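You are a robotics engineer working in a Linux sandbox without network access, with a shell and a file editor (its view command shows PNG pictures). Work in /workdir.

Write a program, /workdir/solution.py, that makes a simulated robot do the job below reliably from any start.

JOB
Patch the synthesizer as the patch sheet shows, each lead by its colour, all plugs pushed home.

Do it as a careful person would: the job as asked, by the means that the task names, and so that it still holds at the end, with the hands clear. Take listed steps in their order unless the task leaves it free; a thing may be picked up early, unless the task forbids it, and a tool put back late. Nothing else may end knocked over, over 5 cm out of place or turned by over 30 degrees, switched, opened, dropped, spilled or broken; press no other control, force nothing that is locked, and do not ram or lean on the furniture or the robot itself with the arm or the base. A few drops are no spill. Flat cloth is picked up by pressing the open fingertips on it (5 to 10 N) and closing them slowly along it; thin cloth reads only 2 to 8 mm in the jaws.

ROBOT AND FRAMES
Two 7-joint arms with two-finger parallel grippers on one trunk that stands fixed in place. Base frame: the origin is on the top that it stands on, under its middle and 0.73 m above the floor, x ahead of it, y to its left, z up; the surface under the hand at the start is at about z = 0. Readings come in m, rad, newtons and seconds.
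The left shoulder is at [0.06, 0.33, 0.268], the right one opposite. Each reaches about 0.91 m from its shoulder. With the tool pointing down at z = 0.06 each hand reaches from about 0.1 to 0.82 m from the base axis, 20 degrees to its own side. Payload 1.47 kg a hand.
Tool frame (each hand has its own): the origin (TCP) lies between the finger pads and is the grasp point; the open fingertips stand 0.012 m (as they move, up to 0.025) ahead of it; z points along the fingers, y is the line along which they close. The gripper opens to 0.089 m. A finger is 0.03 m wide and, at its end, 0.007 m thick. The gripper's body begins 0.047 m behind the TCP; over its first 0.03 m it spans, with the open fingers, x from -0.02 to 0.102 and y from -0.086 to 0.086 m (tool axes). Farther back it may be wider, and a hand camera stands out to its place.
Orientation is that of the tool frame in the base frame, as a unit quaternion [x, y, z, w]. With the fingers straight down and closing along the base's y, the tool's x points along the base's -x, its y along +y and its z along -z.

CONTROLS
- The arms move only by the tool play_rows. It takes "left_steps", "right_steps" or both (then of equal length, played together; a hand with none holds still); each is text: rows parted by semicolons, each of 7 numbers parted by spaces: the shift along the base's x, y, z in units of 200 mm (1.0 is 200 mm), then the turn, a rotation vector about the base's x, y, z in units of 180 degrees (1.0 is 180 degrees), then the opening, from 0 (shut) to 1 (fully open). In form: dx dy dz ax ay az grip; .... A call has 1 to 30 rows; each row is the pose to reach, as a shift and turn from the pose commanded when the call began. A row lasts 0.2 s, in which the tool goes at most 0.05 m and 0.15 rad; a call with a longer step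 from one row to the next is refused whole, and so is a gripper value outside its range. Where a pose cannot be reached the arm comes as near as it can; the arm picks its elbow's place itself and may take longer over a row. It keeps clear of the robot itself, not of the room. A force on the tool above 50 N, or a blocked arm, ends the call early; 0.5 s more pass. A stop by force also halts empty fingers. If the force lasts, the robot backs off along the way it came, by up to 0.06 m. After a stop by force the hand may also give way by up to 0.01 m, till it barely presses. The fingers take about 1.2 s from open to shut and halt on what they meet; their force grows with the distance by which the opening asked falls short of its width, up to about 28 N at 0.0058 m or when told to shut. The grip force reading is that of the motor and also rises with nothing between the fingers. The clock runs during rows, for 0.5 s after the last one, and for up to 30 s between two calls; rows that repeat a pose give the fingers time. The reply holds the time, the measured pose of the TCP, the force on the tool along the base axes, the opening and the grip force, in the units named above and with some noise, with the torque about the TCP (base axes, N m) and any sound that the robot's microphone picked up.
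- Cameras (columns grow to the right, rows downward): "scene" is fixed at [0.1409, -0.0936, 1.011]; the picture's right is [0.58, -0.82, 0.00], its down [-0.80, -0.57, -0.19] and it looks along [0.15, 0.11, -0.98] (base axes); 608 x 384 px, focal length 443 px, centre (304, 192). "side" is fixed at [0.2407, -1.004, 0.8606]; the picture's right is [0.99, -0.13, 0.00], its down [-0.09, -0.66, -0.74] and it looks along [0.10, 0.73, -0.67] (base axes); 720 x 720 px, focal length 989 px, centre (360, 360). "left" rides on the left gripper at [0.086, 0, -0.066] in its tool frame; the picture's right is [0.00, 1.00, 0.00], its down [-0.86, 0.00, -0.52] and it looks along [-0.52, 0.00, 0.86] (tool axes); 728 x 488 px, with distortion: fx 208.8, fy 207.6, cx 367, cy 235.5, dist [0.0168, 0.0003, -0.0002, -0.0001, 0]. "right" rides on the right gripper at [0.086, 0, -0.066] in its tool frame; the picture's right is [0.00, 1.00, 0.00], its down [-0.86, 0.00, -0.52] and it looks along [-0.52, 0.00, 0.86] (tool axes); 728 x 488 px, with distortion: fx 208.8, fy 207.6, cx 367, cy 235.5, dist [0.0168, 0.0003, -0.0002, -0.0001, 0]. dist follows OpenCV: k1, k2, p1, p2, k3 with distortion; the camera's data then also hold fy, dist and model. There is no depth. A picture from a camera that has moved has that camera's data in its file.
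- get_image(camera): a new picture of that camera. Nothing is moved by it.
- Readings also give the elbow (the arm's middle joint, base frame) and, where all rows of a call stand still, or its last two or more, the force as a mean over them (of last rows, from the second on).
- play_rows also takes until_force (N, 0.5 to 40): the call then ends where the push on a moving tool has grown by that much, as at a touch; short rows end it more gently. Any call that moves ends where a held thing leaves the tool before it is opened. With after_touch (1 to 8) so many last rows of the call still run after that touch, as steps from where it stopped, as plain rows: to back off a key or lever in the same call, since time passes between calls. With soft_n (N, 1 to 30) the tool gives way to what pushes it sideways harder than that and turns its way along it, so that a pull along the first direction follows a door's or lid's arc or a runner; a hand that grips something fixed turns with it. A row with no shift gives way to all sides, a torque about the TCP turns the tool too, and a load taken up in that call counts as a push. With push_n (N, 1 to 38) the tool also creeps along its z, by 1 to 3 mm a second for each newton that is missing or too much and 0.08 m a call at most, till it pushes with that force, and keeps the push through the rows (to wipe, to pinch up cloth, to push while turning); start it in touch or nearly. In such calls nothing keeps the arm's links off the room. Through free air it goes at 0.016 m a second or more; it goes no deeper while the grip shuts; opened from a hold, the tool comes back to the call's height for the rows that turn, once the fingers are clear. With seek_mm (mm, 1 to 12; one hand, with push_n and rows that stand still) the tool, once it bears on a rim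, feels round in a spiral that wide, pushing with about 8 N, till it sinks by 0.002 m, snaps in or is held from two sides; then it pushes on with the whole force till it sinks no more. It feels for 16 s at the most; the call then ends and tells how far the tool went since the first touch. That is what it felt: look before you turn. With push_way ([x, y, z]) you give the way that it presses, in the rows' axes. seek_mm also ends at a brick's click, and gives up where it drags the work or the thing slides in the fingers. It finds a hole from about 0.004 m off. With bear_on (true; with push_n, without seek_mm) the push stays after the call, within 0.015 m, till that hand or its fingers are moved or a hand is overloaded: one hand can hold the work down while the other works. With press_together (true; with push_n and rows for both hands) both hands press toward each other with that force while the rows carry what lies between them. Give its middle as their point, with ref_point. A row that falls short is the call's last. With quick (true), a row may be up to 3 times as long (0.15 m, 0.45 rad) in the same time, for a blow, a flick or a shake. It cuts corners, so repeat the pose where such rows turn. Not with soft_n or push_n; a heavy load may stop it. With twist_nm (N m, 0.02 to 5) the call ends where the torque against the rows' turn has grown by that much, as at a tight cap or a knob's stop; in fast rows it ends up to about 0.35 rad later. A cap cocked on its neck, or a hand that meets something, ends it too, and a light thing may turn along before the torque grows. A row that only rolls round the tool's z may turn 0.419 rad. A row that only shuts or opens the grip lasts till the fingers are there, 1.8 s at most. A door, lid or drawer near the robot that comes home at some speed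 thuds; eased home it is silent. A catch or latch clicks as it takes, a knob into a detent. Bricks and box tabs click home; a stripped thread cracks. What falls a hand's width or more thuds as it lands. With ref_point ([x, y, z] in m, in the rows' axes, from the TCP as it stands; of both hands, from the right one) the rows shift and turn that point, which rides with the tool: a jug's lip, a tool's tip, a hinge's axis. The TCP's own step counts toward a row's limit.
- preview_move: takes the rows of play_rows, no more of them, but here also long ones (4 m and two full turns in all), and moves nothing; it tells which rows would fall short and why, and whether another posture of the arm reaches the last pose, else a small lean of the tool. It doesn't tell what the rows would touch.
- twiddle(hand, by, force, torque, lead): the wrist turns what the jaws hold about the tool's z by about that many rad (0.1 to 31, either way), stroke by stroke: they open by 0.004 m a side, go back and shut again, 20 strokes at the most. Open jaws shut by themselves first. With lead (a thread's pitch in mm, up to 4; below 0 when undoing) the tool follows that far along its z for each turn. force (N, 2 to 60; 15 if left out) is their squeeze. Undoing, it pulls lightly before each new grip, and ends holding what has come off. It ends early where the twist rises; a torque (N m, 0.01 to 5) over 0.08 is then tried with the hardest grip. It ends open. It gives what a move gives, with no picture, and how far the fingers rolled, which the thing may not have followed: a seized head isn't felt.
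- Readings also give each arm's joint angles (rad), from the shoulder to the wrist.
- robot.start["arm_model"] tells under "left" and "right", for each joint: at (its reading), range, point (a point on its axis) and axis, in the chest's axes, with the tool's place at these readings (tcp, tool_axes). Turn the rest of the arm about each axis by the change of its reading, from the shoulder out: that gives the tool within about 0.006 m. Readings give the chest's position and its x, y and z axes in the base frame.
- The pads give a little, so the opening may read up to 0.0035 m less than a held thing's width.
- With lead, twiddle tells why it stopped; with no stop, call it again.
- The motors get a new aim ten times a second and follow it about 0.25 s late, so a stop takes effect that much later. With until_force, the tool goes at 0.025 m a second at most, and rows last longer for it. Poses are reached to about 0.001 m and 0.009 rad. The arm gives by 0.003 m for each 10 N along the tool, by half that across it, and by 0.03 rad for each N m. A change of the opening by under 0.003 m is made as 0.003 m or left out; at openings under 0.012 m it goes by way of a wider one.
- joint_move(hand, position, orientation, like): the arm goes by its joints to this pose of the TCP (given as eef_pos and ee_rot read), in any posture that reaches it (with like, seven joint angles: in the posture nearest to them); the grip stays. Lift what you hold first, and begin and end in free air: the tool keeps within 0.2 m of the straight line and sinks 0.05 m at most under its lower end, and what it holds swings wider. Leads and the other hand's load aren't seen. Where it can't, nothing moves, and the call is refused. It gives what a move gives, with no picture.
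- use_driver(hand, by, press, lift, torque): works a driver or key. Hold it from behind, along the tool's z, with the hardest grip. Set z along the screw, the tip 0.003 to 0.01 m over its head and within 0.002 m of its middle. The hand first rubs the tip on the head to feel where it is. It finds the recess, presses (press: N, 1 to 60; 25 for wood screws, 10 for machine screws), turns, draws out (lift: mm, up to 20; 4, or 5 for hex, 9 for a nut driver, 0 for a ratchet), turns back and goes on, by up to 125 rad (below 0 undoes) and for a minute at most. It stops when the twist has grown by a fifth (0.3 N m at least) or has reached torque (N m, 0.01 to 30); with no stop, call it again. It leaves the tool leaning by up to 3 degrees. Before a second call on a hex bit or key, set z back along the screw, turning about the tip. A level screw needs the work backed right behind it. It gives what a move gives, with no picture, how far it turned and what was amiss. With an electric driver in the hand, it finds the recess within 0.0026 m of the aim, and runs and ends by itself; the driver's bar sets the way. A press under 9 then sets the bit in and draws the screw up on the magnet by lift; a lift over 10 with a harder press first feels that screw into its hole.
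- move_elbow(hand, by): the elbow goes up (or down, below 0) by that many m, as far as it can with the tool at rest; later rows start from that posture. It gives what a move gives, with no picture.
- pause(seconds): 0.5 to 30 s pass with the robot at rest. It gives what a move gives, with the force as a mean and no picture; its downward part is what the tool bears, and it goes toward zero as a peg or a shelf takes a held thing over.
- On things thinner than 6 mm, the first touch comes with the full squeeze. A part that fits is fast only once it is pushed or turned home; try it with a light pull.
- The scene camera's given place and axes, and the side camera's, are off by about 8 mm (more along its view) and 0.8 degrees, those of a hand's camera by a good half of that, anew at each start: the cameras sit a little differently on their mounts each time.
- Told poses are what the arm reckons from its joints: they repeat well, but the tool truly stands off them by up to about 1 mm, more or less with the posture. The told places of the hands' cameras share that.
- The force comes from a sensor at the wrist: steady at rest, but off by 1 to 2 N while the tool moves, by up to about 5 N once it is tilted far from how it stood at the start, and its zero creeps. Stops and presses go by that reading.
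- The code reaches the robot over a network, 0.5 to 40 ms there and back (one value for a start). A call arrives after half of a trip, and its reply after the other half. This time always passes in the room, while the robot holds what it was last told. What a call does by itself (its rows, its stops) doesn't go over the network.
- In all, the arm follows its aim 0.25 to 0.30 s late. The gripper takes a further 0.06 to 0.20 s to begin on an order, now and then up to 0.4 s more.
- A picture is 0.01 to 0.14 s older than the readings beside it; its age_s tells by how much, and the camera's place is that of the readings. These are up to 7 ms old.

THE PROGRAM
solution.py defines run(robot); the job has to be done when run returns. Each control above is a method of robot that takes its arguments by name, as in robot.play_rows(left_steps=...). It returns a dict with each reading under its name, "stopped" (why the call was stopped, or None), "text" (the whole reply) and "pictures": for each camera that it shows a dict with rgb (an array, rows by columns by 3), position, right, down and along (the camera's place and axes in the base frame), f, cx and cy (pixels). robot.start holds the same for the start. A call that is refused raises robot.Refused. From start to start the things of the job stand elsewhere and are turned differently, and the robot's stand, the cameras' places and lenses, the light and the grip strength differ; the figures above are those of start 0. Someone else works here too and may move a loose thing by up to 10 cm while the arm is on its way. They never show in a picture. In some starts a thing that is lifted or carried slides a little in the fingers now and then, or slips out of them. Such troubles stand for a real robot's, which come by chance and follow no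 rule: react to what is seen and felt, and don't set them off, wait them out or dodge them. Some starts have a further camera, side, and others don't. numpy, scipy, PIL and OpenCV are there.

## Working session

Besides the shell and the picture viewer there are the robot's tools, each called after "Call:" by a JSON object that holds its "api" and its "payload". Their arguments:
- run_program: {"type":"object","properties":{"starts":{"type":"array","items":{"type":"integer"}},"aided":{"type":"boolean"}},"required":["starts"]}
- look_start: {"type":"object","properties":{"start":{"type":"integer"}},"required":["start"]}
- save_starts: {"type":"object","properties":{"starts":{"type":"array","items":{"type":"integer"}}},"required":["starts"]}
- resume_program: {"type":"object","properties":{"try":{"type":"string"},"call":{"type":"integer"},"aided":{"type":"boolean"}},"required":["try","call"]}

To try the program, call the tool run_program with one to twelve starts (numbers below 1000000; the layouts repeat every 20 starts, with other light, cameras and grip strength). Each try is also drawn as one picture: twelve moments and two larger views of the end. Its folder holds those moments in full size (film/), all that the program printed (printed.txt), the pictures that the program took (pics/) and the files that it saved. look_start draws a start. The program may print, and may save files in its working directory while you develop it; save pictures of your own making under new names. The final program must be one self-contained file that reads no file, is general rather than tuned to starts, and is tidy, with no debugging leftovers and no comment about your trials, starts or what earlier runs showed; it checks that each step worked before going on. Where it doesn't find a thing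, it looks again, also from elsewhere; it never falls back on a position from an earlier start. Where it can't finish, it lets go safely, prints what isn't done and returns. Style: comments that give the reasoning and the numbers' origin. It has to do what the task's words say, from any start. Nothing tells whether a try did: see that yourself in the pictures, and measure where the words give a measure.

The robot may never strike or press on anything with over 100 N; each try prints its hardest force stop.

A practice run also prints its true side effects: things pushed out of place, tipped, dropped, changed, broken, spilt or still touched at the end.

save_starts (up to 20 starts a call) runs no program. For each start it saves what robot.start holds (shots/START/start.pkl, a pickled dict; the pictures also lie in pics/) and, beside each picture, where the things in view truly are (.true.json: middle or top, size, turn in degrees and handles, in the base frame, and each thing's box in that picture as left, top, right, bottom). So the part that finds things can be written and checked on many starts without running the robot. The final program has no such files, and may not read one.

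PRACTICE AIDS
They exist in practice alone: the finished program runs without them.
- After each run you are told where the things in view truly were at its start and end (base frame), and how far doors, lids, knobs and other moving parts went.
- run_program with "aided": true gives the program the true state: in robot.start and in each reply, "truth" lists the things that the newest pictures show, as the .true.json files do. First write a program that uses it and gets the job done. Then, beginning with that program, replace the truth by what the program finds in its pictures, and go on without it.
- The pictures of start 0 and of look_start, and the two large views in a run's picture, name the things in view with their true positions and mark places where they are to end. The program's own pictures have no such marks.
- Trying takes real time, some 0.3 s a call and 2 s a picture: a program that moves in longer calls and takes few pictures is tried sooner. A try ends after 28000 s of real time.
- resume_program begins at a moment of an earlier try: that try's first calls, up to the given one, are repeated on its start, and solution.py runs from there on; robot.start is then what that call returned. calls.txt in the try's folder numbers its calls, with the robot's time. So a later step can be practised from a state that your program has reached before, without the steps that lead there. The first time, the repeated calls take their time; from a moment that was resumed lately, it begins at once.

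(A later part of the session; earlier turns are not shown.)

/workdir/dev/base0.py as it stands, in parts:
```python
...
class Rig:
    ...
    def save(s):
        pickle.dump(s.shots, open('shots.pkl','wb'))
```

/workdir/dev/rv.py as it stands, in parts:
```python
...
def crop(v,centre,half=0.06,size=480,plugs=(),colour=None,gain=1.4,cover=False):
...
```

View /workdir/mine/z061.png

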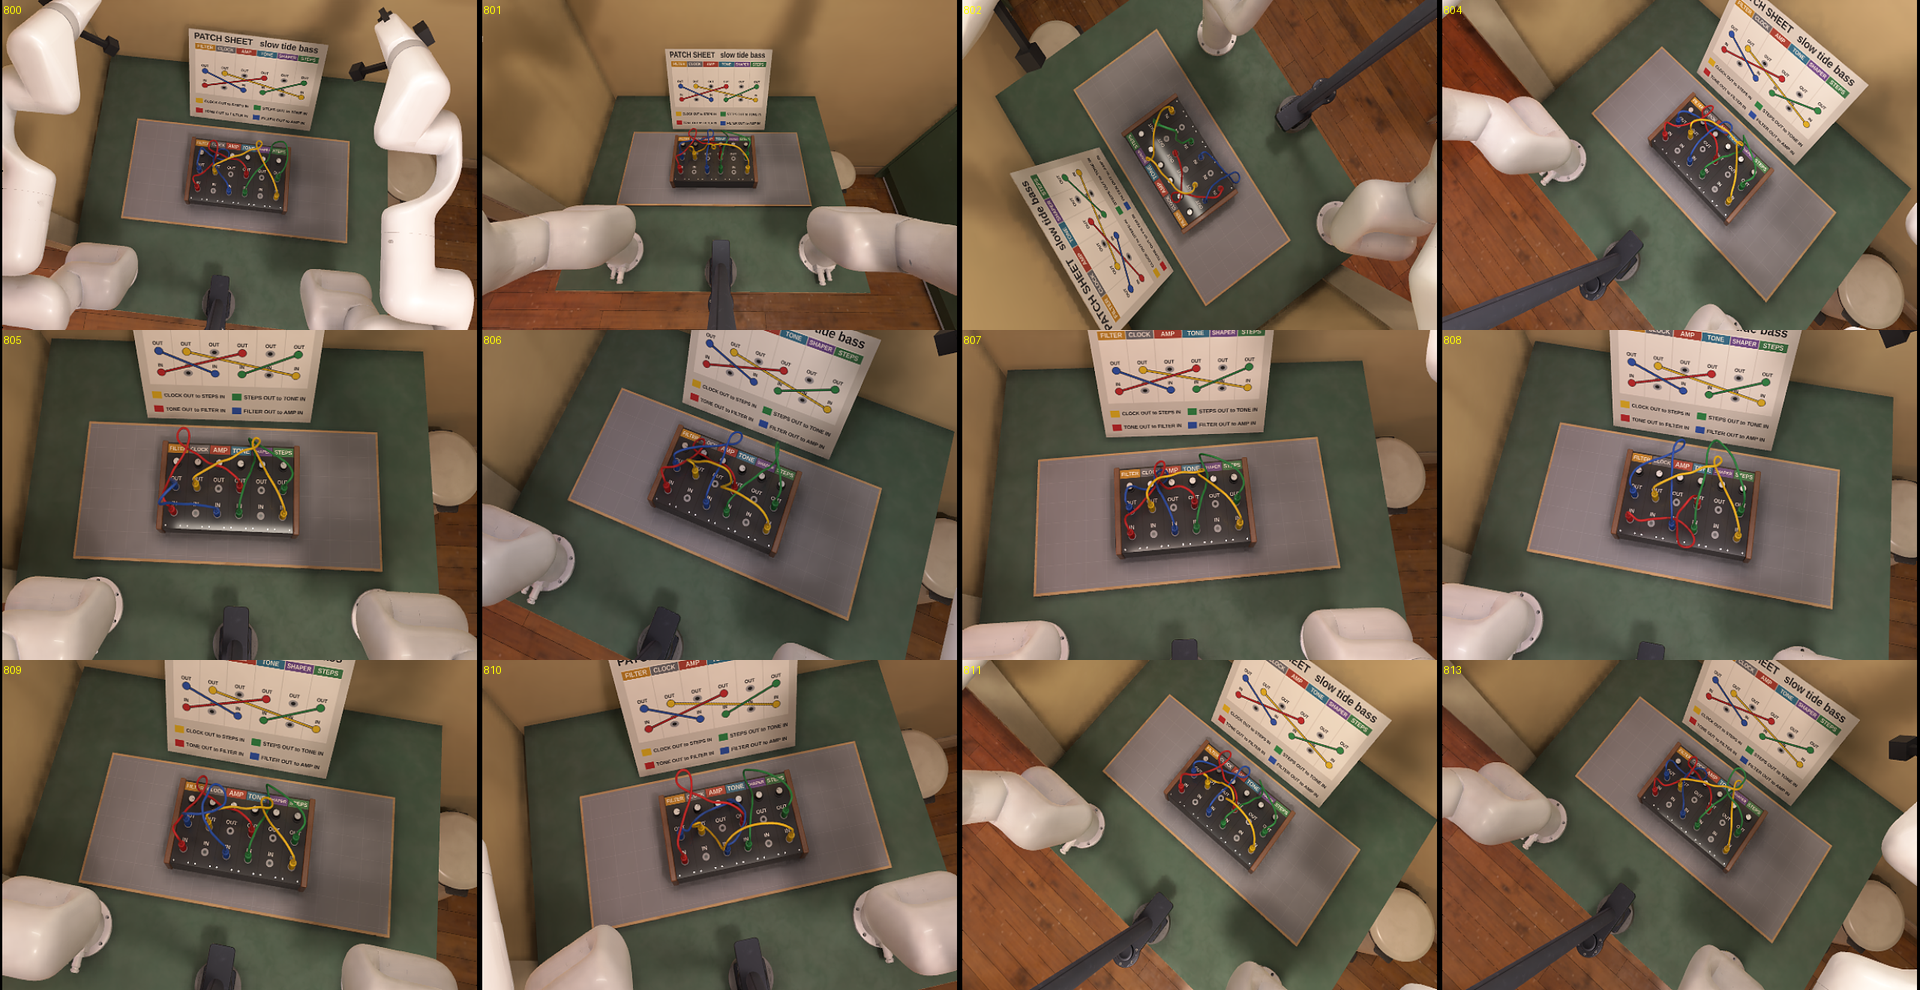

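View /workdir/runs/061_start802/film.png

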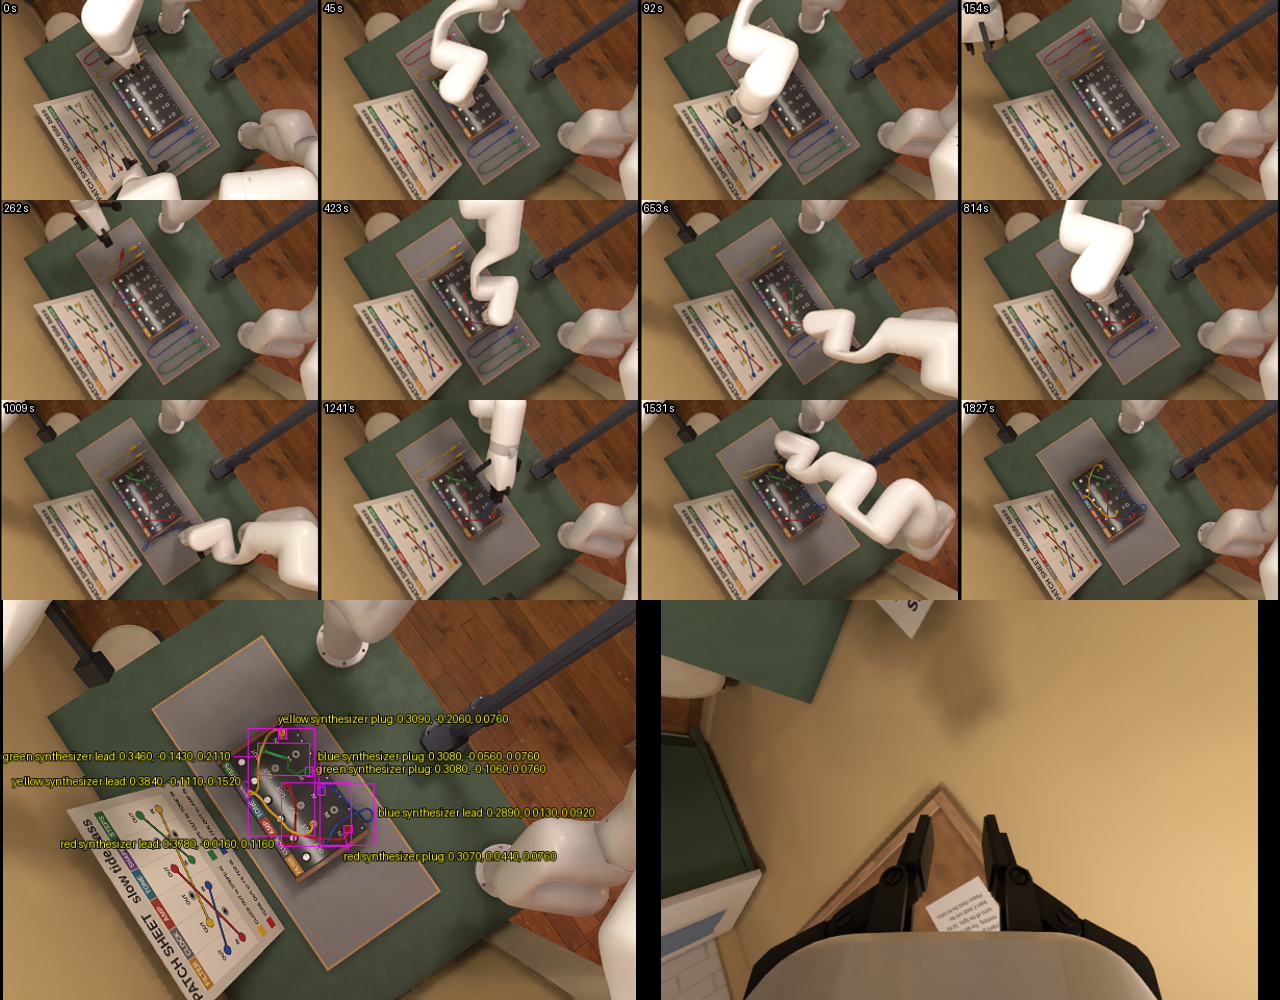

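Call:
{"api": "run_program", "payload": {"starts": [803,812,814,815,816,817,818,819,842,846,847,850]}}

```text
start 803: the program ran to its end; ended at 1581 s after 785 calls; force stops 0; side effects: none; picture: runs/062_start803/film.png
truly, at the start (base frame, m): yellow synthesizer lead middle [0.415, -0.182, 0.013]; yellow synthesizer plug middle [0.274, -0.159, 0.017], turned -90.0 degrees; yellow synthesizer plug middle [0.274, -0.203, 0.017], turned -90.0 degrees; green synthesizer lead middle [0.415, 0.343, 0.013]; green synthesizer plug middle [0.274, 0.366, 0.017], turned -90.0 degrees; green synthesizer plug middle [0.274, 0.322, 0.017], turned -90.0 degrees; red synthesizer lead middle [0.415, -0.276, 0.013]; red synthesizer plug middle [0.274, -0.254, 0.017], turned -90.0 degrees; red synthesizer plug middle [0.274, -0.298, 0.017], turned -90.0 degrees; blue synthesizer lead middle [0.415, 0.249, 0.013]; blue synthesizer plug middle [0.274, 0.271, 0.017], turned -90.0 degrees; blue synthesizer plug middle [0.274, 0.227, 0.017], turned -90.0 degrees; desktop synthesizer middle [0.37, 0.034, 0.045], turned -90.0 degrees; synthesizer kit board middle [0.37, 0.034, 0.005], turned -90.0 degrees; patch sheet middle [0.645, 0.027, 0.133], turned -90.0 degrees
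truly, at the end (base frame, m): yellow synthesizer lead middle [0.386, 0.016, 0.121]; yellow synthesizer plug middle [0.366, 0.109, 0.076], turned -126.0 degrees; yellow synthesizer plug middle [0.311, -0.091, 0.076], turned -117.0 degrees; green synthesizer lead middle [0.402, -0.03, 0.117]; green synthesizer plug middle [0.366, -0.091, 0.076], turned -141.0 degrees; green synthesizer plug middle [0.311, 0.009, 0.076], turned -68.0 degrees; red synthesizer lead middle [0.39, 0.096, 0.114]; red synthesizer plug middle [0.366, 0.009, 0.076], turned -78.0 degrees; red synthesizer plug middle [0.311, 0.159, 0.076], turned 16.0 degrees; blue synthesizer lead middle [0.398, 0.105, 0.106]; blue synthesizer plug middle [0.311, 0.059, 0.076], turned -81.0 degrees; blue synthesizer plug middle [0.366, 0.159, 0.076], turned -11.0 degrees
All four leads are patched.

start 812: the program ran to its end; ended at 2200 s after 1143 calls; force stops 0; side effects: none; picture: runs/062_start812/film.png
truly, at the start (base frame, m): yellow synthesizer lead middle [0.414, -0.138, 0.013]; yellow synthesizer plug middle [0.274, -0.116, 0.017], turned -90.0 degrees; yellow synthesizer plug middle [0.274, -0.16, 0.017], turned -90.0 degrees; green synthesizer lead middle [0.414, 0.387, 0.013]; green synthesizer plug middle [0.274, 0.409, 0.017], turned -90.0 degrees; green synthesizer plug middle [0.274, 0.365, 0.017], turned -90.0 degrees; red synthesizer lead middle [0.414, -0.233, 0.013]; red synthesizer plug middle [0.274, -0.211, 0.017], turned -90.0 degrees; red synthesizer plug middle [0.274, -0.255, 0.017], turned -90.0 degrees; blue synthesizer lead middle [0.414, 0.292, 0.013]; blue synthesizer plug middle [0.274, 0.314, 0.017], turned -90.0 degrees; blue synthesizer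 plug middle [0.274, 0.27, 0.017], turned -90.0 degrees; desktop synthesizer middle [0.369, 0.077, 0.045], turned -90.0 degrees; synthesizer kit board middle [0.369, 0.077, 0.005], turned -90.0 degrees; patch sheet middle [0.645, 0.077, 0.133], turned -90.0 degrees
truly, at the end (base frame, m): yellow synthesizer lead middle [0.401, 0.051, 0.143]; yellow synthesizer plug middle [0.365, 0.152, 0.076], turned 43.0 degrees; yellow synthesizer plug middle [0.31, -0.048, 0.076], turned -100.0 degrees; green synthesizer lead middle [0.34, -0.048, 0.108]; green synthesizer plug middle [0.365, -0.048, 0.076], turned 154.0 degrees; green synthesizer plug middle [0.31, 0.052, 0.076], turned 148.0 degrees; red synthesizer lead middle [0.313, 0.159, 0.115]; red synthesizer plug middle [0.365, 0.052, 0.076], turned -76.0 degrees; red synthesizer plug middle [0.31, 0.202, 0.081], turned 158.0 degrees; blue synthesizer lead middle [0.331, 0.086, 0.115]; blue synthesizer plug middle [0.365, 0.202, 0.076], turned 70.0 degrees; blue synthesizer plug middle [0.31, 0.102, 0.076], turned -23.0 degrees
A cord has tugged at the hand.
Trouble: the plug slipped out of the grip.
Not done: the plug in the IN jack 1 is not home.

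start 814: the program ran to its end; ended at 1562 s after 785 calls; force stops 0; side effects: none; picture: runs/062_start814/film.png
truly, at the start (base frame, m): yellow synthesizer lead middle [0.414, -0.188, 0.013]; yellow synthesizer plug middle [0.274, -0.166, 0.017], turned -90.0 degrees; yellow synthesizer plug middle [0.274, -0.21, 0.017], turned -90.0 degrees; green synthesizer lead middle [0.414, 0.337, 0.013]; green synthesizer plug middle [0.273, 0.359, 0.017], turned -90.0 degrees; green synthesizer plug middle [0.273, 0.315, 0.017], turned -90.0 degrees; red synthesizer lead middle [0.414, -0.283, 0.013]; red synthesizer plug middle [0.274, -0.261, 0.017], turned -90.0 degrees; red synthesizer plug middle [0.274, -0.305, 0.017], turned -90.0 degrees; blue synthesizer lead middle [0.414, 0.242, 0.013]; blue synthesizer plug middle [0.273, 0.264, 0.017], turned -90.0 degrees; blue synthesizer plug middle [0.273, 0.22, 0.017], turned -90.0 degrees; desktop synthesizer middle [0.369, 0.027, 0.045], turned -90.0 degrees; synthesizer kit board middle [0.369, 0.027, 0.005], turned -90.0 degrees; patch sheet middle [0.645, 0.027, 0.133], turned -90.0 degrees
truly, at the end (base frame, m): yellow synthesizer lead middle [0.355, 0.021, 0.122]; yellow synthesizer plug middle [0.365, 0.102, 0.076], turned -100.0 degrees; yellow synthesizer plug middle [0.31, -0.098, 0.076], turned -109.0 degrees; green synthesizer lead middle [0.402, -0.043, 0.118]; green synthesizer plug middle [0.365, -0.098, 0.076], turned -145.0 degrees; green synthesizer plug middle [0.31, 0.002, 0.076], turned -65.0 degrees; red synthesizer lead middle [0.392, 0.093, 0.106]; red synthesizer plug middle [0.365, 0.002, 0.076], turned -80.0 degrees; red synthesizer plug middle [0.31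, 0.152, 0.076], turned 4.0 degrees; blue synthesizer lead middle [0.391, 0.115, 0.1]; blue synthesizer plug middle [0.31, 0.052, 0.076], turned -67.0 degrees; blue synthesizer plug middle [0.365, 0.152, 0.076], turned 63.0 degrees
All four leads are patched.

start 815: the program ran to its end; ended at 2195 s after 1155 calls; force stops 1, the hardest at 50 N; side effects: none; picture: runs/062_start815/film.png
truly, at the start (base frame, m): yellow synthesizer lead middle [0.414, -0.138, 0.013]; yellow synthesizer plug middle [0.274, -0.116, 0.017], turned -90.0 degrees; yellow synthesizer plug middle [0.274, -0.16, 0.017], turned -90.0 degrees; green synthesizer lead middle [0.414, 0.387, 0.013]; green synthesizer plug middle [0.274, 0.409, 0.017], turned -90.0 degrees; green synthesizer plug middle [0.274, 0.365, 0.017], turned -90.0 degrees; red synthesizer lead middle [0.414, -0.233, 0.013]; red synthesizer plug middle [0.274, -0.211, 0.017], turned -90.0 degrees; red synthesizer plug middle [0.274, -0.255, 0.017], turned -90.0 degrees; blue synthesizer lead middle [0.414, 0.292, 0.013]; blue synthesizer plug middle [0.274, 0.314, 0.017], turned -90.0 degrees; blue synthesizer plug middle [0.274, 0.27, 0.017], turned -90.0 degrees; desktop synthesizer middle [0.369, 0.077, 0.045], turned -90.0 degrees; synthesizer kit board middle [0.369, 0.077, 0.005], turned -90.0 degrees; patch sheet middle [0.645, 0.077, 0.133], turned -90.0 degrees
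truly, at the end (base frame, m): yellow synthesizer lead middle [0.367, 0.069, 0.103]; yellow synthesizer plug middle [0.365, 0.152, 0.076], turned -95.0 degrees; yellow synthesizer plug middle [0.31, -0.048, 0.076], turned -98.0 degrees; green synthesizer lead middle [0.322, -0.028, 0.129]; green synthesizer plug middle [0.365, -0.048, 0.076], turned 175.0 degrees; green synthesizer plug middle [0.31, 0.052, 0.076], turned 156.0 degrees; red synthesizer lead middle [0.337, 0.114, 0.123]; red synthesizer plug middle [0.365, 0.052, 0.076], turned 36.0 degrees; red synthesizer plug middle [0.31, 0.202, 0.076], turned 6.0 degrees; blue synthesizer lead middle [0.304, 0.183, 0.192]; blue synthesizer plug middle [0.365, 0.202, 0.076], turned 77.0 degrees; blue synthesizer plug middle [0.31, 0.102, 0.076], turned 132.0 degrees
Trouble: the plug slipped out of the grip.
Laying the blue plug down: the plug slipped out of the grip.
The red plug is no longer in its jack.
All four leads are patched.

start 816: the program ran to its end; ended at 1513 s after 772 calls; force stops 0; side effects: none; picture: runs/062_start816/film.png
truly, at the start (base frame, m): yellow synthesizer lead middle [0.414, -0.238, 0.013]; yellow synthesizer plug middle [0.274, -0.216, 0.017], turned -90.0 degrees; yellow synthesizer plug middle [0.274, -0.26, 0.017], turned -90.0 degrees; green synthesizer lead middle [0.414, 0.287, 0.013]; green synthesizer plug middle [0.273, 0.309, 0.017], turned -90.0 degrees; green synthesizer plug middle [0.273, 0.265, 0.017], turned -90.0 degrees; red synthesizer lead middle [0.414, -0.333, 0.013]; red synthesizer plug middle [0.274, -0.311, 0.017], turned -90.0 degrees; red synthesizer plug middle [0.274, -0.355, 0.017], turned -90.0 degrees; blue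 synthesizer lead middle [0.414, 0.192, 0.013]; blue synthesizer plug middle [0.273, 0.214, 0.017], turned -90.0 degrees; blue synthesizer plug middle [0.273, 0.17, 0.017], turned -90.0 degrees; desktop synthesizer middle [0.37, -0.023, 0.045], turned -90.0 degrees; synthesizer kit board middle [0.37, -0.023, 0.005], turned -90.0 degrees; patch sheet middle [0.645, -0.023, 0.133], turned -90.0 degrees
truly, at the end (base frame, m): yellow synthesizer lead middle [0.364, -0.067, 0.17]; yellow synthesizer plug middle [0.365, 0.053, 0.076], turned 96.0 degrees; yellow synthesizer plug middle [0.31, -0.147, 0.076], turned -122.0 degrees; green synthesizer lead middle [0.388, -0.09, 0.178]; green synthesizer plug middle [0.365, -0.147, 0.076], turned -148.0 degrees; green synthesizer plug middle [0.31, -0.048, 0.076], turned -36.0 degrees; red synthesizer lead middle [0.388, 0.047, 0.116]; red synthesizer plug middle [0.365, -0.047, 0.076], turned -92.0 degrees; red synthesizer plug middle [0.31, 0.102, 0.076], turned 18.0 degrees; blue synthesizer lead middle [0.4, 0.03, 0.119]; blue synthesizer plug middle [0.31, 0.003, 0.076], turned -88.0 degrees; blue synthesizer plug middle [0.365, 0.103, 0.076], turned -15.0 degrees
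The right hand is held back on its way up.
The right hand is held back on its way up.
All four leads are patched.

start 817: the program ran to its end; ended at 1464 s after 747 calls; force stops 0; side effects: none; picture: runs/062_start817/film.png
truly, at the start (base frame, m): yellow synthesizer lead middle [0.414, -0.238, 0.013]; yellow synthesizer plug middle [0.274, -0.216, 0.017], turned -90.0 degrees; yellow synthesizer plug middle [0.274, -0.26, 0.017], turned -90.0 degrees; green synthesizer lead middle [0.414, 0.287, 0.013]; green synthesizer plug middle [0.274, 0.309, 0.017], turned -90.0 degrees; green synthesizer plug middle [0.274, 0.265, 0.017], turned -90.0 degrees; red synthesizer lead middle [0.414, -0.333, 0.013]; red synthesizer plug middle [0.274, -0.311, 0.017], turned -90.0 degrees; red synthesizer plug middle [0.274, -0.355, 0.017], turned -90.0 degrees; blue synthesizer lead middle [0.414, 0.192, 0.013]; blue synthesizer plug middle [0.274, 0.214, 0.017], turned -90.0 degrees; blue synthesizer plug middle [0.274, 0.17, 0.017], turned -90.0 degrees; desktop synthesizer middle [0.369, -0.023, 0.045], turned -90.0 degrees; synthesizer kit board middle [0.369, -0.023, 0.005], turned -90.0 degrees; patch sheet middle [0.645, -0.023, 0.133], turned -90.0 degrees
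truly, at the end (base frame, m): yellow synthesizer lead middle [0.361, -0.067, 0.171]; yellow synthesizer plug middle [0.365, 0.052, 0.076], turned 86.0 degrees; yellow synthesizer plug middle [0.31, -0.148, 0.076], turned -121.0 degrees; green synthesizer lead middle [0.384, -0.092, 0.182]; green synthesizer plug middle [0.365, -0.148, 0.076], turned -150.0 degrees; green synthesizer plug middle [0.31, -0.048, 0.076], turned -39.0 degrees; red synthesizer lead middle [0.398, 0.042, 0.111]; red synthesizer plug middle [0.365, -0.048, 0.076], turned -94.0 degrees; red synthesizer plug middle [0.31, 0.102, 0.076], turned 17.0 degrees; blue synthesizer lead middle [0.395, 0.06, 0.109]; blue synthesizer plug middle [0.31, 0.002, 0.076], turned -87.0 degrees; blue synthesizer plug middle [0.365, 0.102, 0.076], turned 12.0 degrees
All four leads are patched.

start 818: the program ran to its end; ended at 1460 s after 764 calls; force stops 0; side effects: none; picture: runs/062_start818/film.png
truly, at the start (base frame, m): yellow synthesizer lead middle [0.414, -0.238, 0.013]; yellow synthesizer plug middle [0.274, -0.216, 0.017], turned -90.0 degrees; yellow synthesizer plug middle [0.274, -0.26, 0.017], turned -90.0 degrees; green synthesizer lead middle [0.414, 0.287, 0.013]; green synthesizer plug middle [0.273, 0.309, 0.017], turned -90.0 degrees; green synthesizer plug middle [0.273, 0.265, 0.017], turned -90.0 degrees; red synthesizer lead middle [0.414, -0.333, 0.013]; red synthesizer plug middle [0.274, -0.311, 0.017], turned -90.0 degrees; red synthesizer plug middle [0.274, -0.355, 0.017], turned -90.0 degrees; blue synthesizer lead middle [0.414, 0.192, 0.013]; blue synthesizer plug middle [0.273, 0.214, 0.017], turned -90.0 degrees; blue synthesizer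 plug middle [0.273, 0.17, 0.017], turned -90.0 degrees; desktop synthesizer middle [0.37, -0.023, 0.045], turned -90.0 degrees; synthesizer kit board middle [0.37, -0.023, 0.005], turned -90.0 degrees; patch sheet middle [0.645, -0.023, 0.133], turned -90.0 degrees
truly, at the end (base frame, m): yellow synthesizer lead middle [0.382, -0.062, 0.165]; yellow synthesizer plug middle [0.365, 0.052, 0.076], turned 97.0 degrees; yellow synthesizer plug middle [0.31, -0.147, 0.076], turned -120.0 degrees; green synthesizer lead middle [0.391, -0.081, 0.166]; green synthesizer plug middle [0.365, -0.148, 0.076], turned -147.0 degrees; green synthesizer plug middle [0.31, -0.048, 0.076], turned -38.0 degrees; red synthesizer lead middle [0.381, 0.058, 0.131]; red synthesizer plug middle [0.365, -0.048, 0.076], turned -95.0 degrees; red synthesizer plug middle [0.31, 0.102, 0.076], turned 21.0 degrees; blue synthesizer lead middle [0.403, 0.026, 0.148]; blue synthesizer plug middle [0.31, 0.002, 0.076], turned -91.0 degrees; blue synthesizer plug middle [0.365, 0.103, 0.076], turned -12.0 degrees
All four leads are patched.

start 819: the program ran to its end; ended at 1520 s after 809 calls; force stops 0; side effects: none; picture: runs/062_start819/film.png
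truly, at the start (base frame, m): yellow synthesizer lead middle [0.414, -0.238, 0.013]; yellow synthesizer plug middle [0.274, -0.216, 0.017], turned -90.0 degrees; yellow synthesizer plug middle [0.274, -0.26, 0.017], turned -90.0 degrees; green synthesizer lead middle [0.414, 0.287, 0.013]; green synthesizer plug middle [0.273, 0.309, 0.017], turned -90.0 degrees; green synthesizer plug middle [0.273, 0.265, 0.017], turned -90.0 degrees; red synthesizer lead middle [0.414, -0.333, 0.013]; red synthesizer plug middle [0.274, -0.311, 0.017], turned -90.0 degrees; red synthesizer plug middle [0.274, -0.355, 0.017], turned -90.0 degrees; blue synthesizer lead middle [0.414, 0.192, 0.013]; blue synthesizer plug middle [0.273, 0.214, 0.017], turned -90.0 degrees; blue synthesizer plug middle [0.273, 0.17, 0.017], turned -90.0 degrees; desktop synthesizer middle [0.37, -0.023, 0.045], turned -90.0 degrees; synthesizer kit board middle [0.37, -0.023, 0.005], turned -90.0 degrees; patch sheet middle [0.645, -0.023, 0.133], turned -90.0 degrees
truly, at the end (base frame, m): yellow synthesizer lead middle [0.389, -0.064, 0.155]; yellow synthesizer plug middle [0.365, 0.052, 0.076], turned 97.0 degrees; yellow synthesizer plug middle [0.31, -0.148, 0.076], turned -119.0 degrees; green synthesizer lead middle [0.398, -0.079, 0.155]; green synthesizer plug middle [0.365, -0.148, 0.076], turned -143.0 degrees; green synthesizer plug middle [0.31, -0.048, 0.076], turned -38.0 degrees; red synthesizer lead middle [0.398, 0.042, 0.112]; red synthesizer plug middle [0.365, -0.048, 0.076], turned -95.0 degrees; red synthesizer plug middle [0.31, 0.102, 0.076], turned 16.0 degrees; blue synthesizer lead middle [0.395, 0.06, 0.111]; blue synthesizer plug middle [0.31, 0.002, 0.076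], turned -92.0 degrees; blue synthesizer plug middle [0.365, 0.103, 0.076], turned 8.0 degrees
A cord has tugged at the hand.
Trouble: the yellow plug could not be drawn out.
All four leads are patched.

start 842: the program ran to its end; ended at 2018 s after 1045 calls; force stops 0; side effects: none; picture: runs/062_start842/film.png
truly, at the start (base frame, m): yellow synthesizer lead middle [0.414, -0.296, 0.013]; yellow synthesizer plug middle [0.273, -0.274, 0.017], turned -90.0 degrees; yellow synthesizer plug middle [0.274, -0.318, 0.017], turned -90.0 degrees; green synthesizer lead middle [0.41, 0.229, 0.013]; green synthesizer plug middle [0.269, 0.251, 0.017], turned -90.0 degrees; green synthesizer plug middle [0.27, 0.207, 0.017], turned -90.0 degrees; red synthesizer lead middle [0.415, -0.39, 0.013]; red synthesizer plug middle [0.274, -0.369, 0.017], turned -90.0 degrees; red synthesizer plug middle [0.274, -0.413, 0.017], turned -90.0 degrees; blue synthesizer lead middle [0.411, 0.135, 0.013]; blue synthesizer plug middle [0.27, 0.156, 0.017], turned -90.0 degrees; blue synthesizer plug middle [0.27, 0.112, 0.017], turned -90.0 degrees; desktop synthesizer middle [0.368, -0.081, 0.045], turned -90.0 degrees; synthesizer kit board middle [0.368, -0.081, 0.005], turned -90.0 degrees; patch sheet middle [0.649, -0.054, 0.133], turned -90.0 degrees
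truly, at the end (base frame, m): yellow synthesizer lead middle [0.388, -0.115, 0.156]; yellow synthesizer plug middle [0.363, -0.006, 0.076], turned -132.0 degrees; yellow synthesizer plug middle [0.309, -0.206, 0.076], turned -152.0 degrees; green synthesizer lead middle [0.329, -0.151, 0.209]; green synthesizer plug middle [0.364, -0.205, 0.076], turned 52.0 degrees; green synthesizer plug middle [0.308, -0.106, 0.076], turned -114.0 degrees; red synthesizer lead middle [0.374, -0.015, 0.116]; red synthesizer plug middle [0.363, -0.106, 0.076], turned 95.0 degrees; red synthesizer plug middle [0.308, 0.044, 0.076], turned 27.0 degrees; blue synthesizer lead middle [0.39, -0.046, 0.117]; blue synthesizer plug middle [0.363, 0.044, 0.076], turned -170.0 degrees; blue synthesizer plug middle [0.308, -0.056, 0.076], turned -61.0 degrees
Trouble: the plug slipped out of the grip.
Trouble: the plug slipped out of the grip.
Laying the blue plug down: the plug slipped out of the grip.
Trouble: the left arm finds no way for the plug.
All four leads are patched.

start 846: the program ran to its end; ended at 1763 s after 930 calls; force stops 0; side effects: none; picture: runs/062_start846/film.png
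truly, at the start (base frame, m): yellow synthesizer lead middle [0.412, -0.227, 0.013]; yellow synthesizer plug middle [0.272, -0.205, 0.017], turned -90.0 degrees; yellow synthesizer plug middle [0.272, -0.249, 0.017], turned -90.0 degrees; green synthesizer lead middle [0.409, 0.298, 0.013]; green synthesizer plug middle [0.268, 0.32, 0.017], turned -90.0 degrees; green synthesizer plug middle [0.268, 0.276, 0.017], turned -90.0 degrees; red synthesizer lead middle [0.413, -0.321, 0.013]; red synthesizer plug middle [0.272, -0.3, 0.017], turned -90.0 degrees; red synthesizer plug middle [0.273, -0.344, 0.017], turned -90.0 degrees; blue synthesizer lead middle [0.409, 0.204, 0.013]; blue synthesizer plug middle [0.269, 0.225, 0.017], turned -90.0 degrees; blue synthesizer plug middle [0.269, 0.181, 0.017], turned -90.0 degrees; desktop synthesizer middle [0.366, -0.012, 0.045], turned -90.0 degrees; synthesizer kit board middle [0.366, -0.012, 0.005], turned -90.0 degrees; patch sheet middle [0.645, -0.023, 0.133], turned -90.0 degrees
truly, at the end (base frame, m): yellow synthesizer lead middle [0.362, -0.053, 0.173]; yellow synthesizer plug middle [0.361, 0.064, 0.076], turned 116.0 degrees; yellow synthesizer plug middle [0.308, -0.137, 0.076], turned -124.0 degrees; green synthesizer lead middle [0.382, -0.076, 0.184]; green synthesizer plug middle [0.363, -0.136, 0.076], turned -144.0 degrees; green synthesizer plug middle [0.307, -0.037, 0.076], turned -37.0 degrees; red synthesizer lead middle [0.387, 0.064, 0.12]; red synthesizer plug middle [0.362, -0.036, 0.076], turned -85.0 degrees; red synthesizer plug middle [0.306, 0.113, 0.076], turned 15.0 degrees; blue synthesizer lead middle [0.399, 0.038, 0.128]; blue synthesizer plug middle [0.307, 0.013,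 0.076], turned -92.0 degrees; blue synthesizer plug middle [0.361, 0.114, 0.076], turned -17.0 degrees
All four leads are patched.

start 847: the program ran to its end; ended at 1660 s after 851 calls; force stops 0; side effects: none; picture: runs/062_start847/film.png
truly, at the start (base frame, m): yellow synthesizer lead middle [0.408, -0.218, 0.013]; yellow synthesizer plug middle [0.266, -0.203, 0.017], turned -87.0 degrees; yellow synthesizer plug middle [0.269, -0.247, 0.017], turned -87.0 degrees; green synthesizer lead middle [0.382, 0.306, 0.013]; green synthesizer plug middle [0.241, 0.321, 0.017], turned -87.0 degrees; green synthesizer plug middle [0.243, 0.278, 0.017], turned -87.0 degrees; red synthesizer lead middle [0.413, -0.313, 0.013]; red synthesizer plug middle [0.271, -0.298, 0.017], turned -87.0 degrees; red synthesizer plug middle [0.273, -0.342, 0.017], turned -87.0 degrees; blue synthesizer lead middle [0.387, 0.212, 0.013]; blue synthesizer plug middle [0.245, 0.227, 0.017], turned -87.0 degrees; blue synthesizer plug middle [0.248, 0.183, 0.017], turned -87.0 degrees; desktop synthesizer middle [0.353, -0.005, 0.045], turned -87.0 degrees; synthesizer kit board middle [0.353, -0.005, 0.005], turned -87.0 degrees; patch sheet middle [0.645, -0.012, 0.133], turned -90.0 degrees
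truly, at the end (base frame, m): yellow synthesizer lead middle [0.373, -0.042, 0.163]; yellow synthesizer plug middle [0.345, 0.069, 0.076], turned 106.0 degrees; yellow synthesizer plug middle [0.3, -0.133, 0.076], turned -115.0 degrees; green synthesizer lead middle [0.374, -0.065, 0.162]; green synthesizer plug middle [0.354, -0.13, 0.076], turned -140.0 degrees; green synthesizer plug middle [0.295, -0.033, 0.076], turned -39.0 degrees; red synthesizer lead middle [0.375, 0.067, 0.12]; red synthesizer plug middle [0.349, -0.031, 0.076], turned -85.0 degrees; red synthesizer plug middle [0.287, 0.116, 0.076], turned 14.0 degrees; blue synthesizer lead middle [0.384, 0.047, 0.124]; blue synthesizer plug middle [0.292, 0.017, 0.076], turned -60.0 degrees; blue synthesizer plug middle [0.342, 0.119, 0.076], turned 0.0 degrees
Trouble: the right arm finds no way for the plug.
Laying the blue plug down: the right arm finds no way for the plug.
All four leads are patched.

start 850: the program ran to its end; ended at 1726 s after 901 calls; force stops 0; side effects: none; picture: runs/062_start850/film.png
truly, at the start (base frame, m): yellow synthesizer lead middle [0.364, -0.238, 0.013]; yellow synthesizer plug middle [0.224, -0.216, 0.017], turned -90.0 degrees; yellow synthesizer plug middle [0.224, -0.26, 0.017], turned -90.0 degrees; green synthesizer lead middle [0.364, 0.287, 0.013]; green synthesizer plug middle [0.223, 0.309, 0.017], turned -90.0 degrees; green synthesizer plug middle [0.223, 0.265, 0.017], turned -90.0 degrees; red synthesizer lead middle [0.364, -0.333, 0.013]; red synthesizer plug middle [0.224, -0.311, 0.017], turned -90.0 degrees; red synthesizer plug middle [0.224, -0.355, 0.017], turned -90.0 degrees; blue synthesizer lead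 middle [0.364, 0.192, 0.013]; blue synthesizer plug middle [0.223, 0.214, 0.017], turned -90.0 degrees; blue synthesizer plug middle [0.223, 0.17, 0.017], turned -90.0 degrees; patch sheet middle [0.595, -0.023, 0.133], turned -90.0 degrees; desktop synthesizer middle [0.32, -0.023, 0.045], turned -90.0 degrees; synthesizer kit board middle [0.32, -0.023, 0.005], turned -90.0 degrees
truly, at the end (base frame, m): yellow synthesizer lead middle [0.31, -0.027, 0.126]; yellow synthesizer plug middle [0.315, 0.052, 0.076], turned -125.0 degrees; yellow synthesizer plug middle [0.26, -0.148, 0.076], turned -141.0 degrees; green synthesizer lead middle [0.329, -0.144, 0.124]; green synthesizer plug middle [0.315, -0.148, 0.076], turned -147.0 degrees; green synthesizer plug middle [0.26, -0.048, 0.076], turned -24.0 degrees; red synthesizer lead middle [0.337, 0.052, 0.165]; red synthesizer plug middle [0.315, -0.048, 0.076], turned -88.0 degrees; red synthesizer plug middle [0.26, 0.102, 0.076], turned 30.0 degrees; blue synthesizer lead middle [0.318, 0.003, 0.111]; blue synthesizer plug middle [0.315, 0.102, 0.076], turned 101.0 degrees; blue synthesizer plug middle [0.259, 0.002, 0.076], turned -94.0 degrees
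All four leads are patched.
```

```bash
cd /workdir; for s in 812 815; do echo == $s; ls runs/062_start$s/pics | grep png | sed 's/.png//' | tr '\n' ' '; echo; ls runs/062_start$s/film | tr '\n' ' '; echo; done; python - <<'E'
from PIL import Image
import glob
fs=sorted(glob.glob('runs/062_start812/pics/*.png'),key=lambda f:int(f.split('/')[-1].split('_')[0]))[-4:]
ims=[Image.open(f).convert('RGB') for f in fs]
W,H=ims[0].size
m=Image.new('RGB',(2*W,2*H))
for i,im in enumerate(ims): m.paste(im,((i%2)*W,(i//2)*H))
m.save('mine/z812.png')
E
```

```text
== 812
000_left 000_right 000_scene 000_side 001_left 002_right 010_left 013_left 016_left 025_left 034_left 037_left 043_right 046_right 050_right 053_right 059_right 062_right 065_right 069_left 076_left 088_right 091_right 097_right 1020_left 1030_right 1035_left 1039_left 1046_right 1048_right 105_right 1074_left 1085_right 108_right 1090_left 1094_left 1101_right 1103_right 111_right 1129_left 1139_right 1144_left 1149_left 1156_right 1158_right 1184_left 1194_right 1199_left 1203_left 1210_right 1212_right 126_right 142_right 164_right 170_right 177_right 180_right 183_right 201_right 249_right 274_right 282_right 287_left 291_left 299_right 301_right 304_right 309_left 313_left 323_left 344_left 377_left 390_left 400_right 406_left 410_left 417_left 434_left 475_left 491_left 503_right 512_left 518_left 525_left 544_left 560_left 572_left 582_right 588_left 592_left 598_left 613_left 633_right 637_left 641_left 647_left 665_left 714_left 730_left 742_right 746_right 751_right 755_right 767_right 781_right 786_right 790_right 794_right 810_right 826_right 835_right 842_right 846_right 857_right 869_right 889_right 894_right 898_right 902_right 906_right 921_right 970_right 986_right 
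00_0s.png 01_45s.png 02_95s.png 03_206s.png 04_320s.png 05_494s.png 06_690s.png 07_852s.png 08_1064s.png 09_1454s.png 10_1794s.png 11_2200s.png 
== 815
000_left 000_right 000_scene 000_side 001_left 002_right 009_left 011_left 015_left 024_left 033_left 035_left 041_right 044_right 047_right 051_right 057_right 059_right 063_right 066_left 074_left 085_right 089_right 095_right 1011_left 1021_right 1026_left 102_right 1030_left 1038_right 1040_right 1043_right 1047_left 1052_left 1059_left 106_right 1070_left 1099_right 109_right 1104_left 1112_left 1116_left 1132_left 1175_left 1198_left 1206_right 1211_left 1215_left 1222_right 1224_right 124_right 140_right 209_right 214_right 219_left 225_left 235_right 238_right 242_right 248_right 251_right 254_right 268_right 320_right 330_right 337_right 342_left 346_left 350_left 369_left 383_left 402_left 413_right 419_left 426_left 432_left 447_left 490_left 506_left 518_right 524_left 528_left 534_left 549_left 564_left 577_left 587_right 593_left 597_left 603_left 617_left 637_right 642_left 646_left 650_left 662_right 679_right 684_left 688_left 693_left 709_right 758_right 774_right 779_right 788_right 794_right 798_right 809_right 822_right 841_right 847_right 852_right 857_right 861_right 874_right 890_right 900_right 906_right 910_right 922_right 971_right 981_right 
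00_0s.png 01_46s.png 02_98s.png 03_203s.png 04_339s.png 05_521s.png 06_718s.png 07_890s.png 08_1096s.png 09_1496s.png 10_1838s.png 11_2195s.png 
```

View /workdir/mine/z812.png

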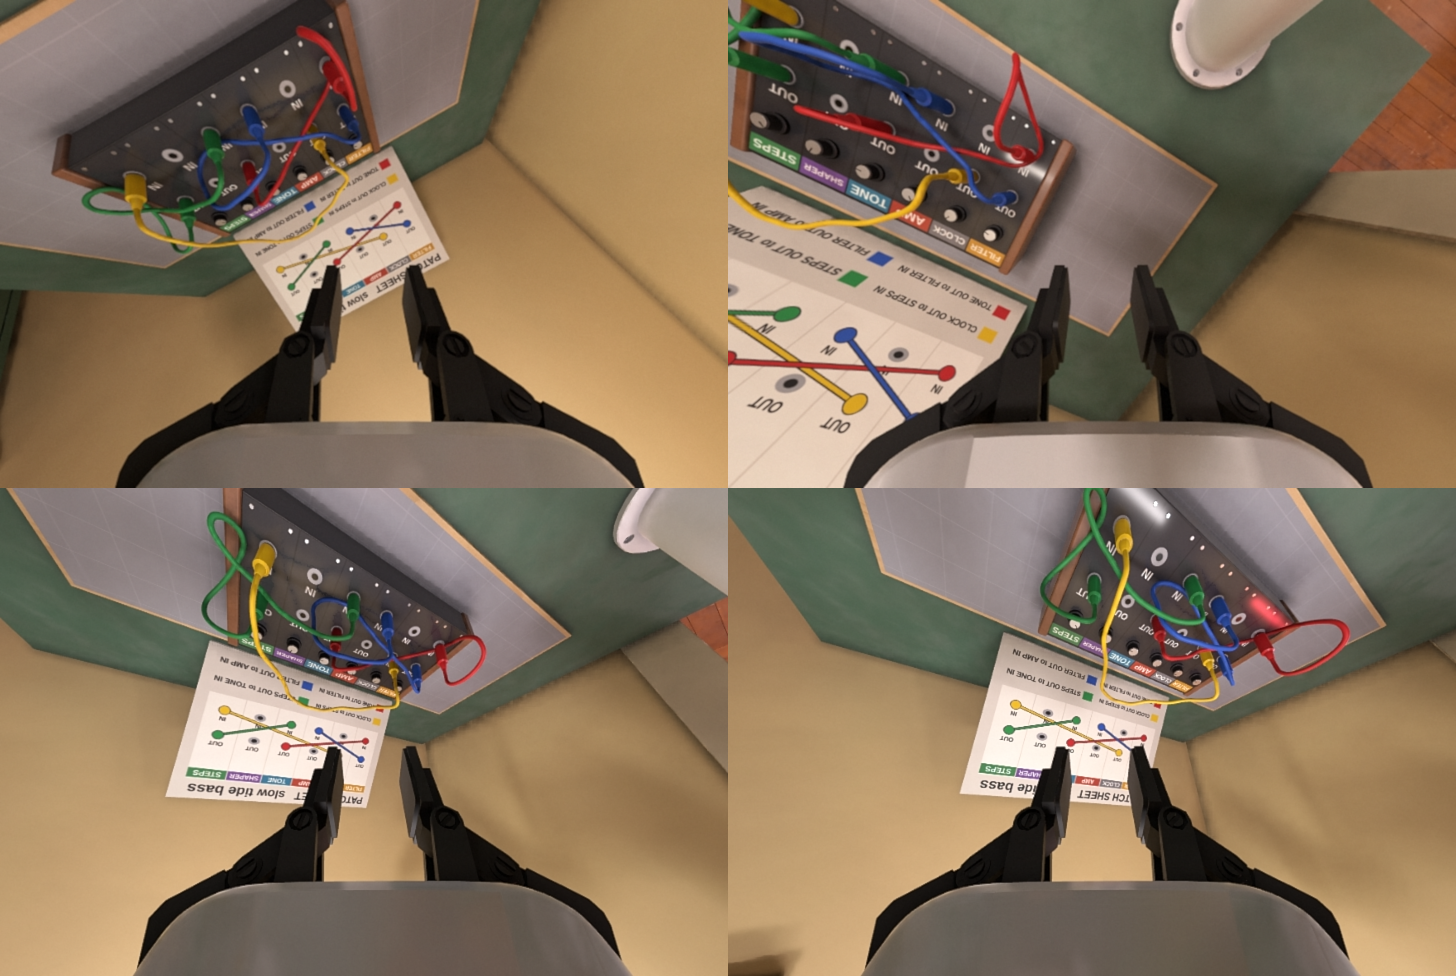

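```bash
cd /workdir; cat > dev/mont.py <<'E'
import sys,glob
from PIL import Image, ImageDraw
d=sys.argv[1]; names=sys.argv[3:]
m=Image.new('RGB',(3*640,((len(names)+2)//3)*400))
for i,n in enumerate(names):
    f=glob.glob(f'runs/{d}/pics/{n}_*.png')[0] if n[0]!='f' else sorted(glob.glob(f'runs/{d}/film/*.png'))[int(n[1:])]
    im=Image.open(f).convert('RGB')
    im=im.crop((44,0,684,400)) if n[0]!='f' else im.resize((640,400))
    ImageDraw.Draw(im).text((4,4),f.split('/')[-1],fill='yellow'); m.paste(im,((i%3)*640,(i//3)*400))
m.save('mine/'+sys.argv[2])
E
python dev/mont.py 062_start812 a812.png 142 170 183 201 249 274 282 287 291; python dev/mont.py 062_start815 a815.png 140 209 214 219 225 238 268 320 330; sed -n 150,275p runs/062_start812/calls.txt | awk '{printf "%s %s %s| ", $1,$2,substr($4,1,5)} END {print ""}' | fold -w 220
```

```text
150 249.5 joint| 151 250.8 joint| 152 250.9 get_i| 153 254.6 joint| 154 256.4 joint| 155 258.2 joint| 156 260.0 joint| 157 261.8 joint| 158 263.0 joint| 159 264.7 play_| 160 266.7 joint| 161 268.4 joint| 162 270.2 joint|
 163 272.0 joint| 164 273.8 joint| 165 275.4 joint| 166 276.4 joint| 167 282.0 play_| 168 282.0 get_i| 169 284.1 play_| 170 287.2 play_| 171 288.2 play_| 172 289.8 play_| 173 290.9 play_| 174 295.9 play_| 175 300.4 play_
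| 176 302.9 play_| 177 305.9 play_| 178 307.1 joint| 179 310.4 play_| 180 314.1 play_| 181 318.2 play_| 182 320.0 joint| 183 321.8 joint| 184 323.6 joint| 185 324.7 joint| 186 325.7 joint| 187 327.7 play_| 188 329.5 play
_| 189 330.8 play_| 190 331.8 joint| 191 332.9 joint| 192 334.1 joint| 193 335.1 joint| 194 336.2 joint| 195 337.6 joint| 196 338.6 play_| 197 340.0 play_| 198 341.6 play_| 199 345.3 play_| 200 349.0 play_| 201 350.2 joi
nt| 202 352.0 joint| 203 353.8 joint| 204 355.5 joint| 205 356.6 joint| 206 360.3 play_| 207 363.5 play_| 208 366.6 play_| 209 371.1 play_| 210 372.8 play_| 211 372.8 get_i| 212 374.2 play_| 213 379.6 play_| 214 382.5 pl
ay_| 215 399.7 play_| 216 401.5 play_| 217 402.4 joint| 218 403.4 play_| 219 405.0 play_| 220 407.6 play_| 221 410.2 play_| 222 412.8 play_| 223 415.2 play_| 224 416.0 joint| 225 417.0 play_| 226 418.4 play_| 227 421.0 p
lay_| 228 424.1 play_| 229 426.7 play_| 230 428.9 play_| 231 429.7 joint| 232 430.9 play_| 233 430.9 get_i| 234 433.2 play_| 235 437.7 play_| 236 441.1 play_| 237 442.8 joint| 238 444.4 joint| 239 445.2 joint| 240 445.3 
get_i| 241 447.1 joint| 242 449.4 joint| 243 451.7 joint| 244 452.9 joint| 245 452.9 get_i| 246 455.2 joint| 247 456.6 joint| 248 459.0 joint| 249 459.0 get_i| 250 460.1 joint| 251 461.8 joint| 252 462.7 joint| 253 465.1
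 joint| 254 466.4 joint| 255 468.3 joint| 256 468.3 get_i| 257 470.1 joint| 258 470.1 get_i| 259 472.7 joint| 260 474.0 joint| 261 474.1 get_i| 262 475.5 joint| 263 477.6 joint| 264 479.1 joint| 265 480.2 joint| 266 480.
2 get_i| 267 481.5 joint| 268 484.4 joint| 269 485.6 joint| 270 485.6 get_i| 271 486.9 joint| 272 489.9 joint| 273 491.9 joint| 274 493.7 joint| 275 495.5 joint| 
```

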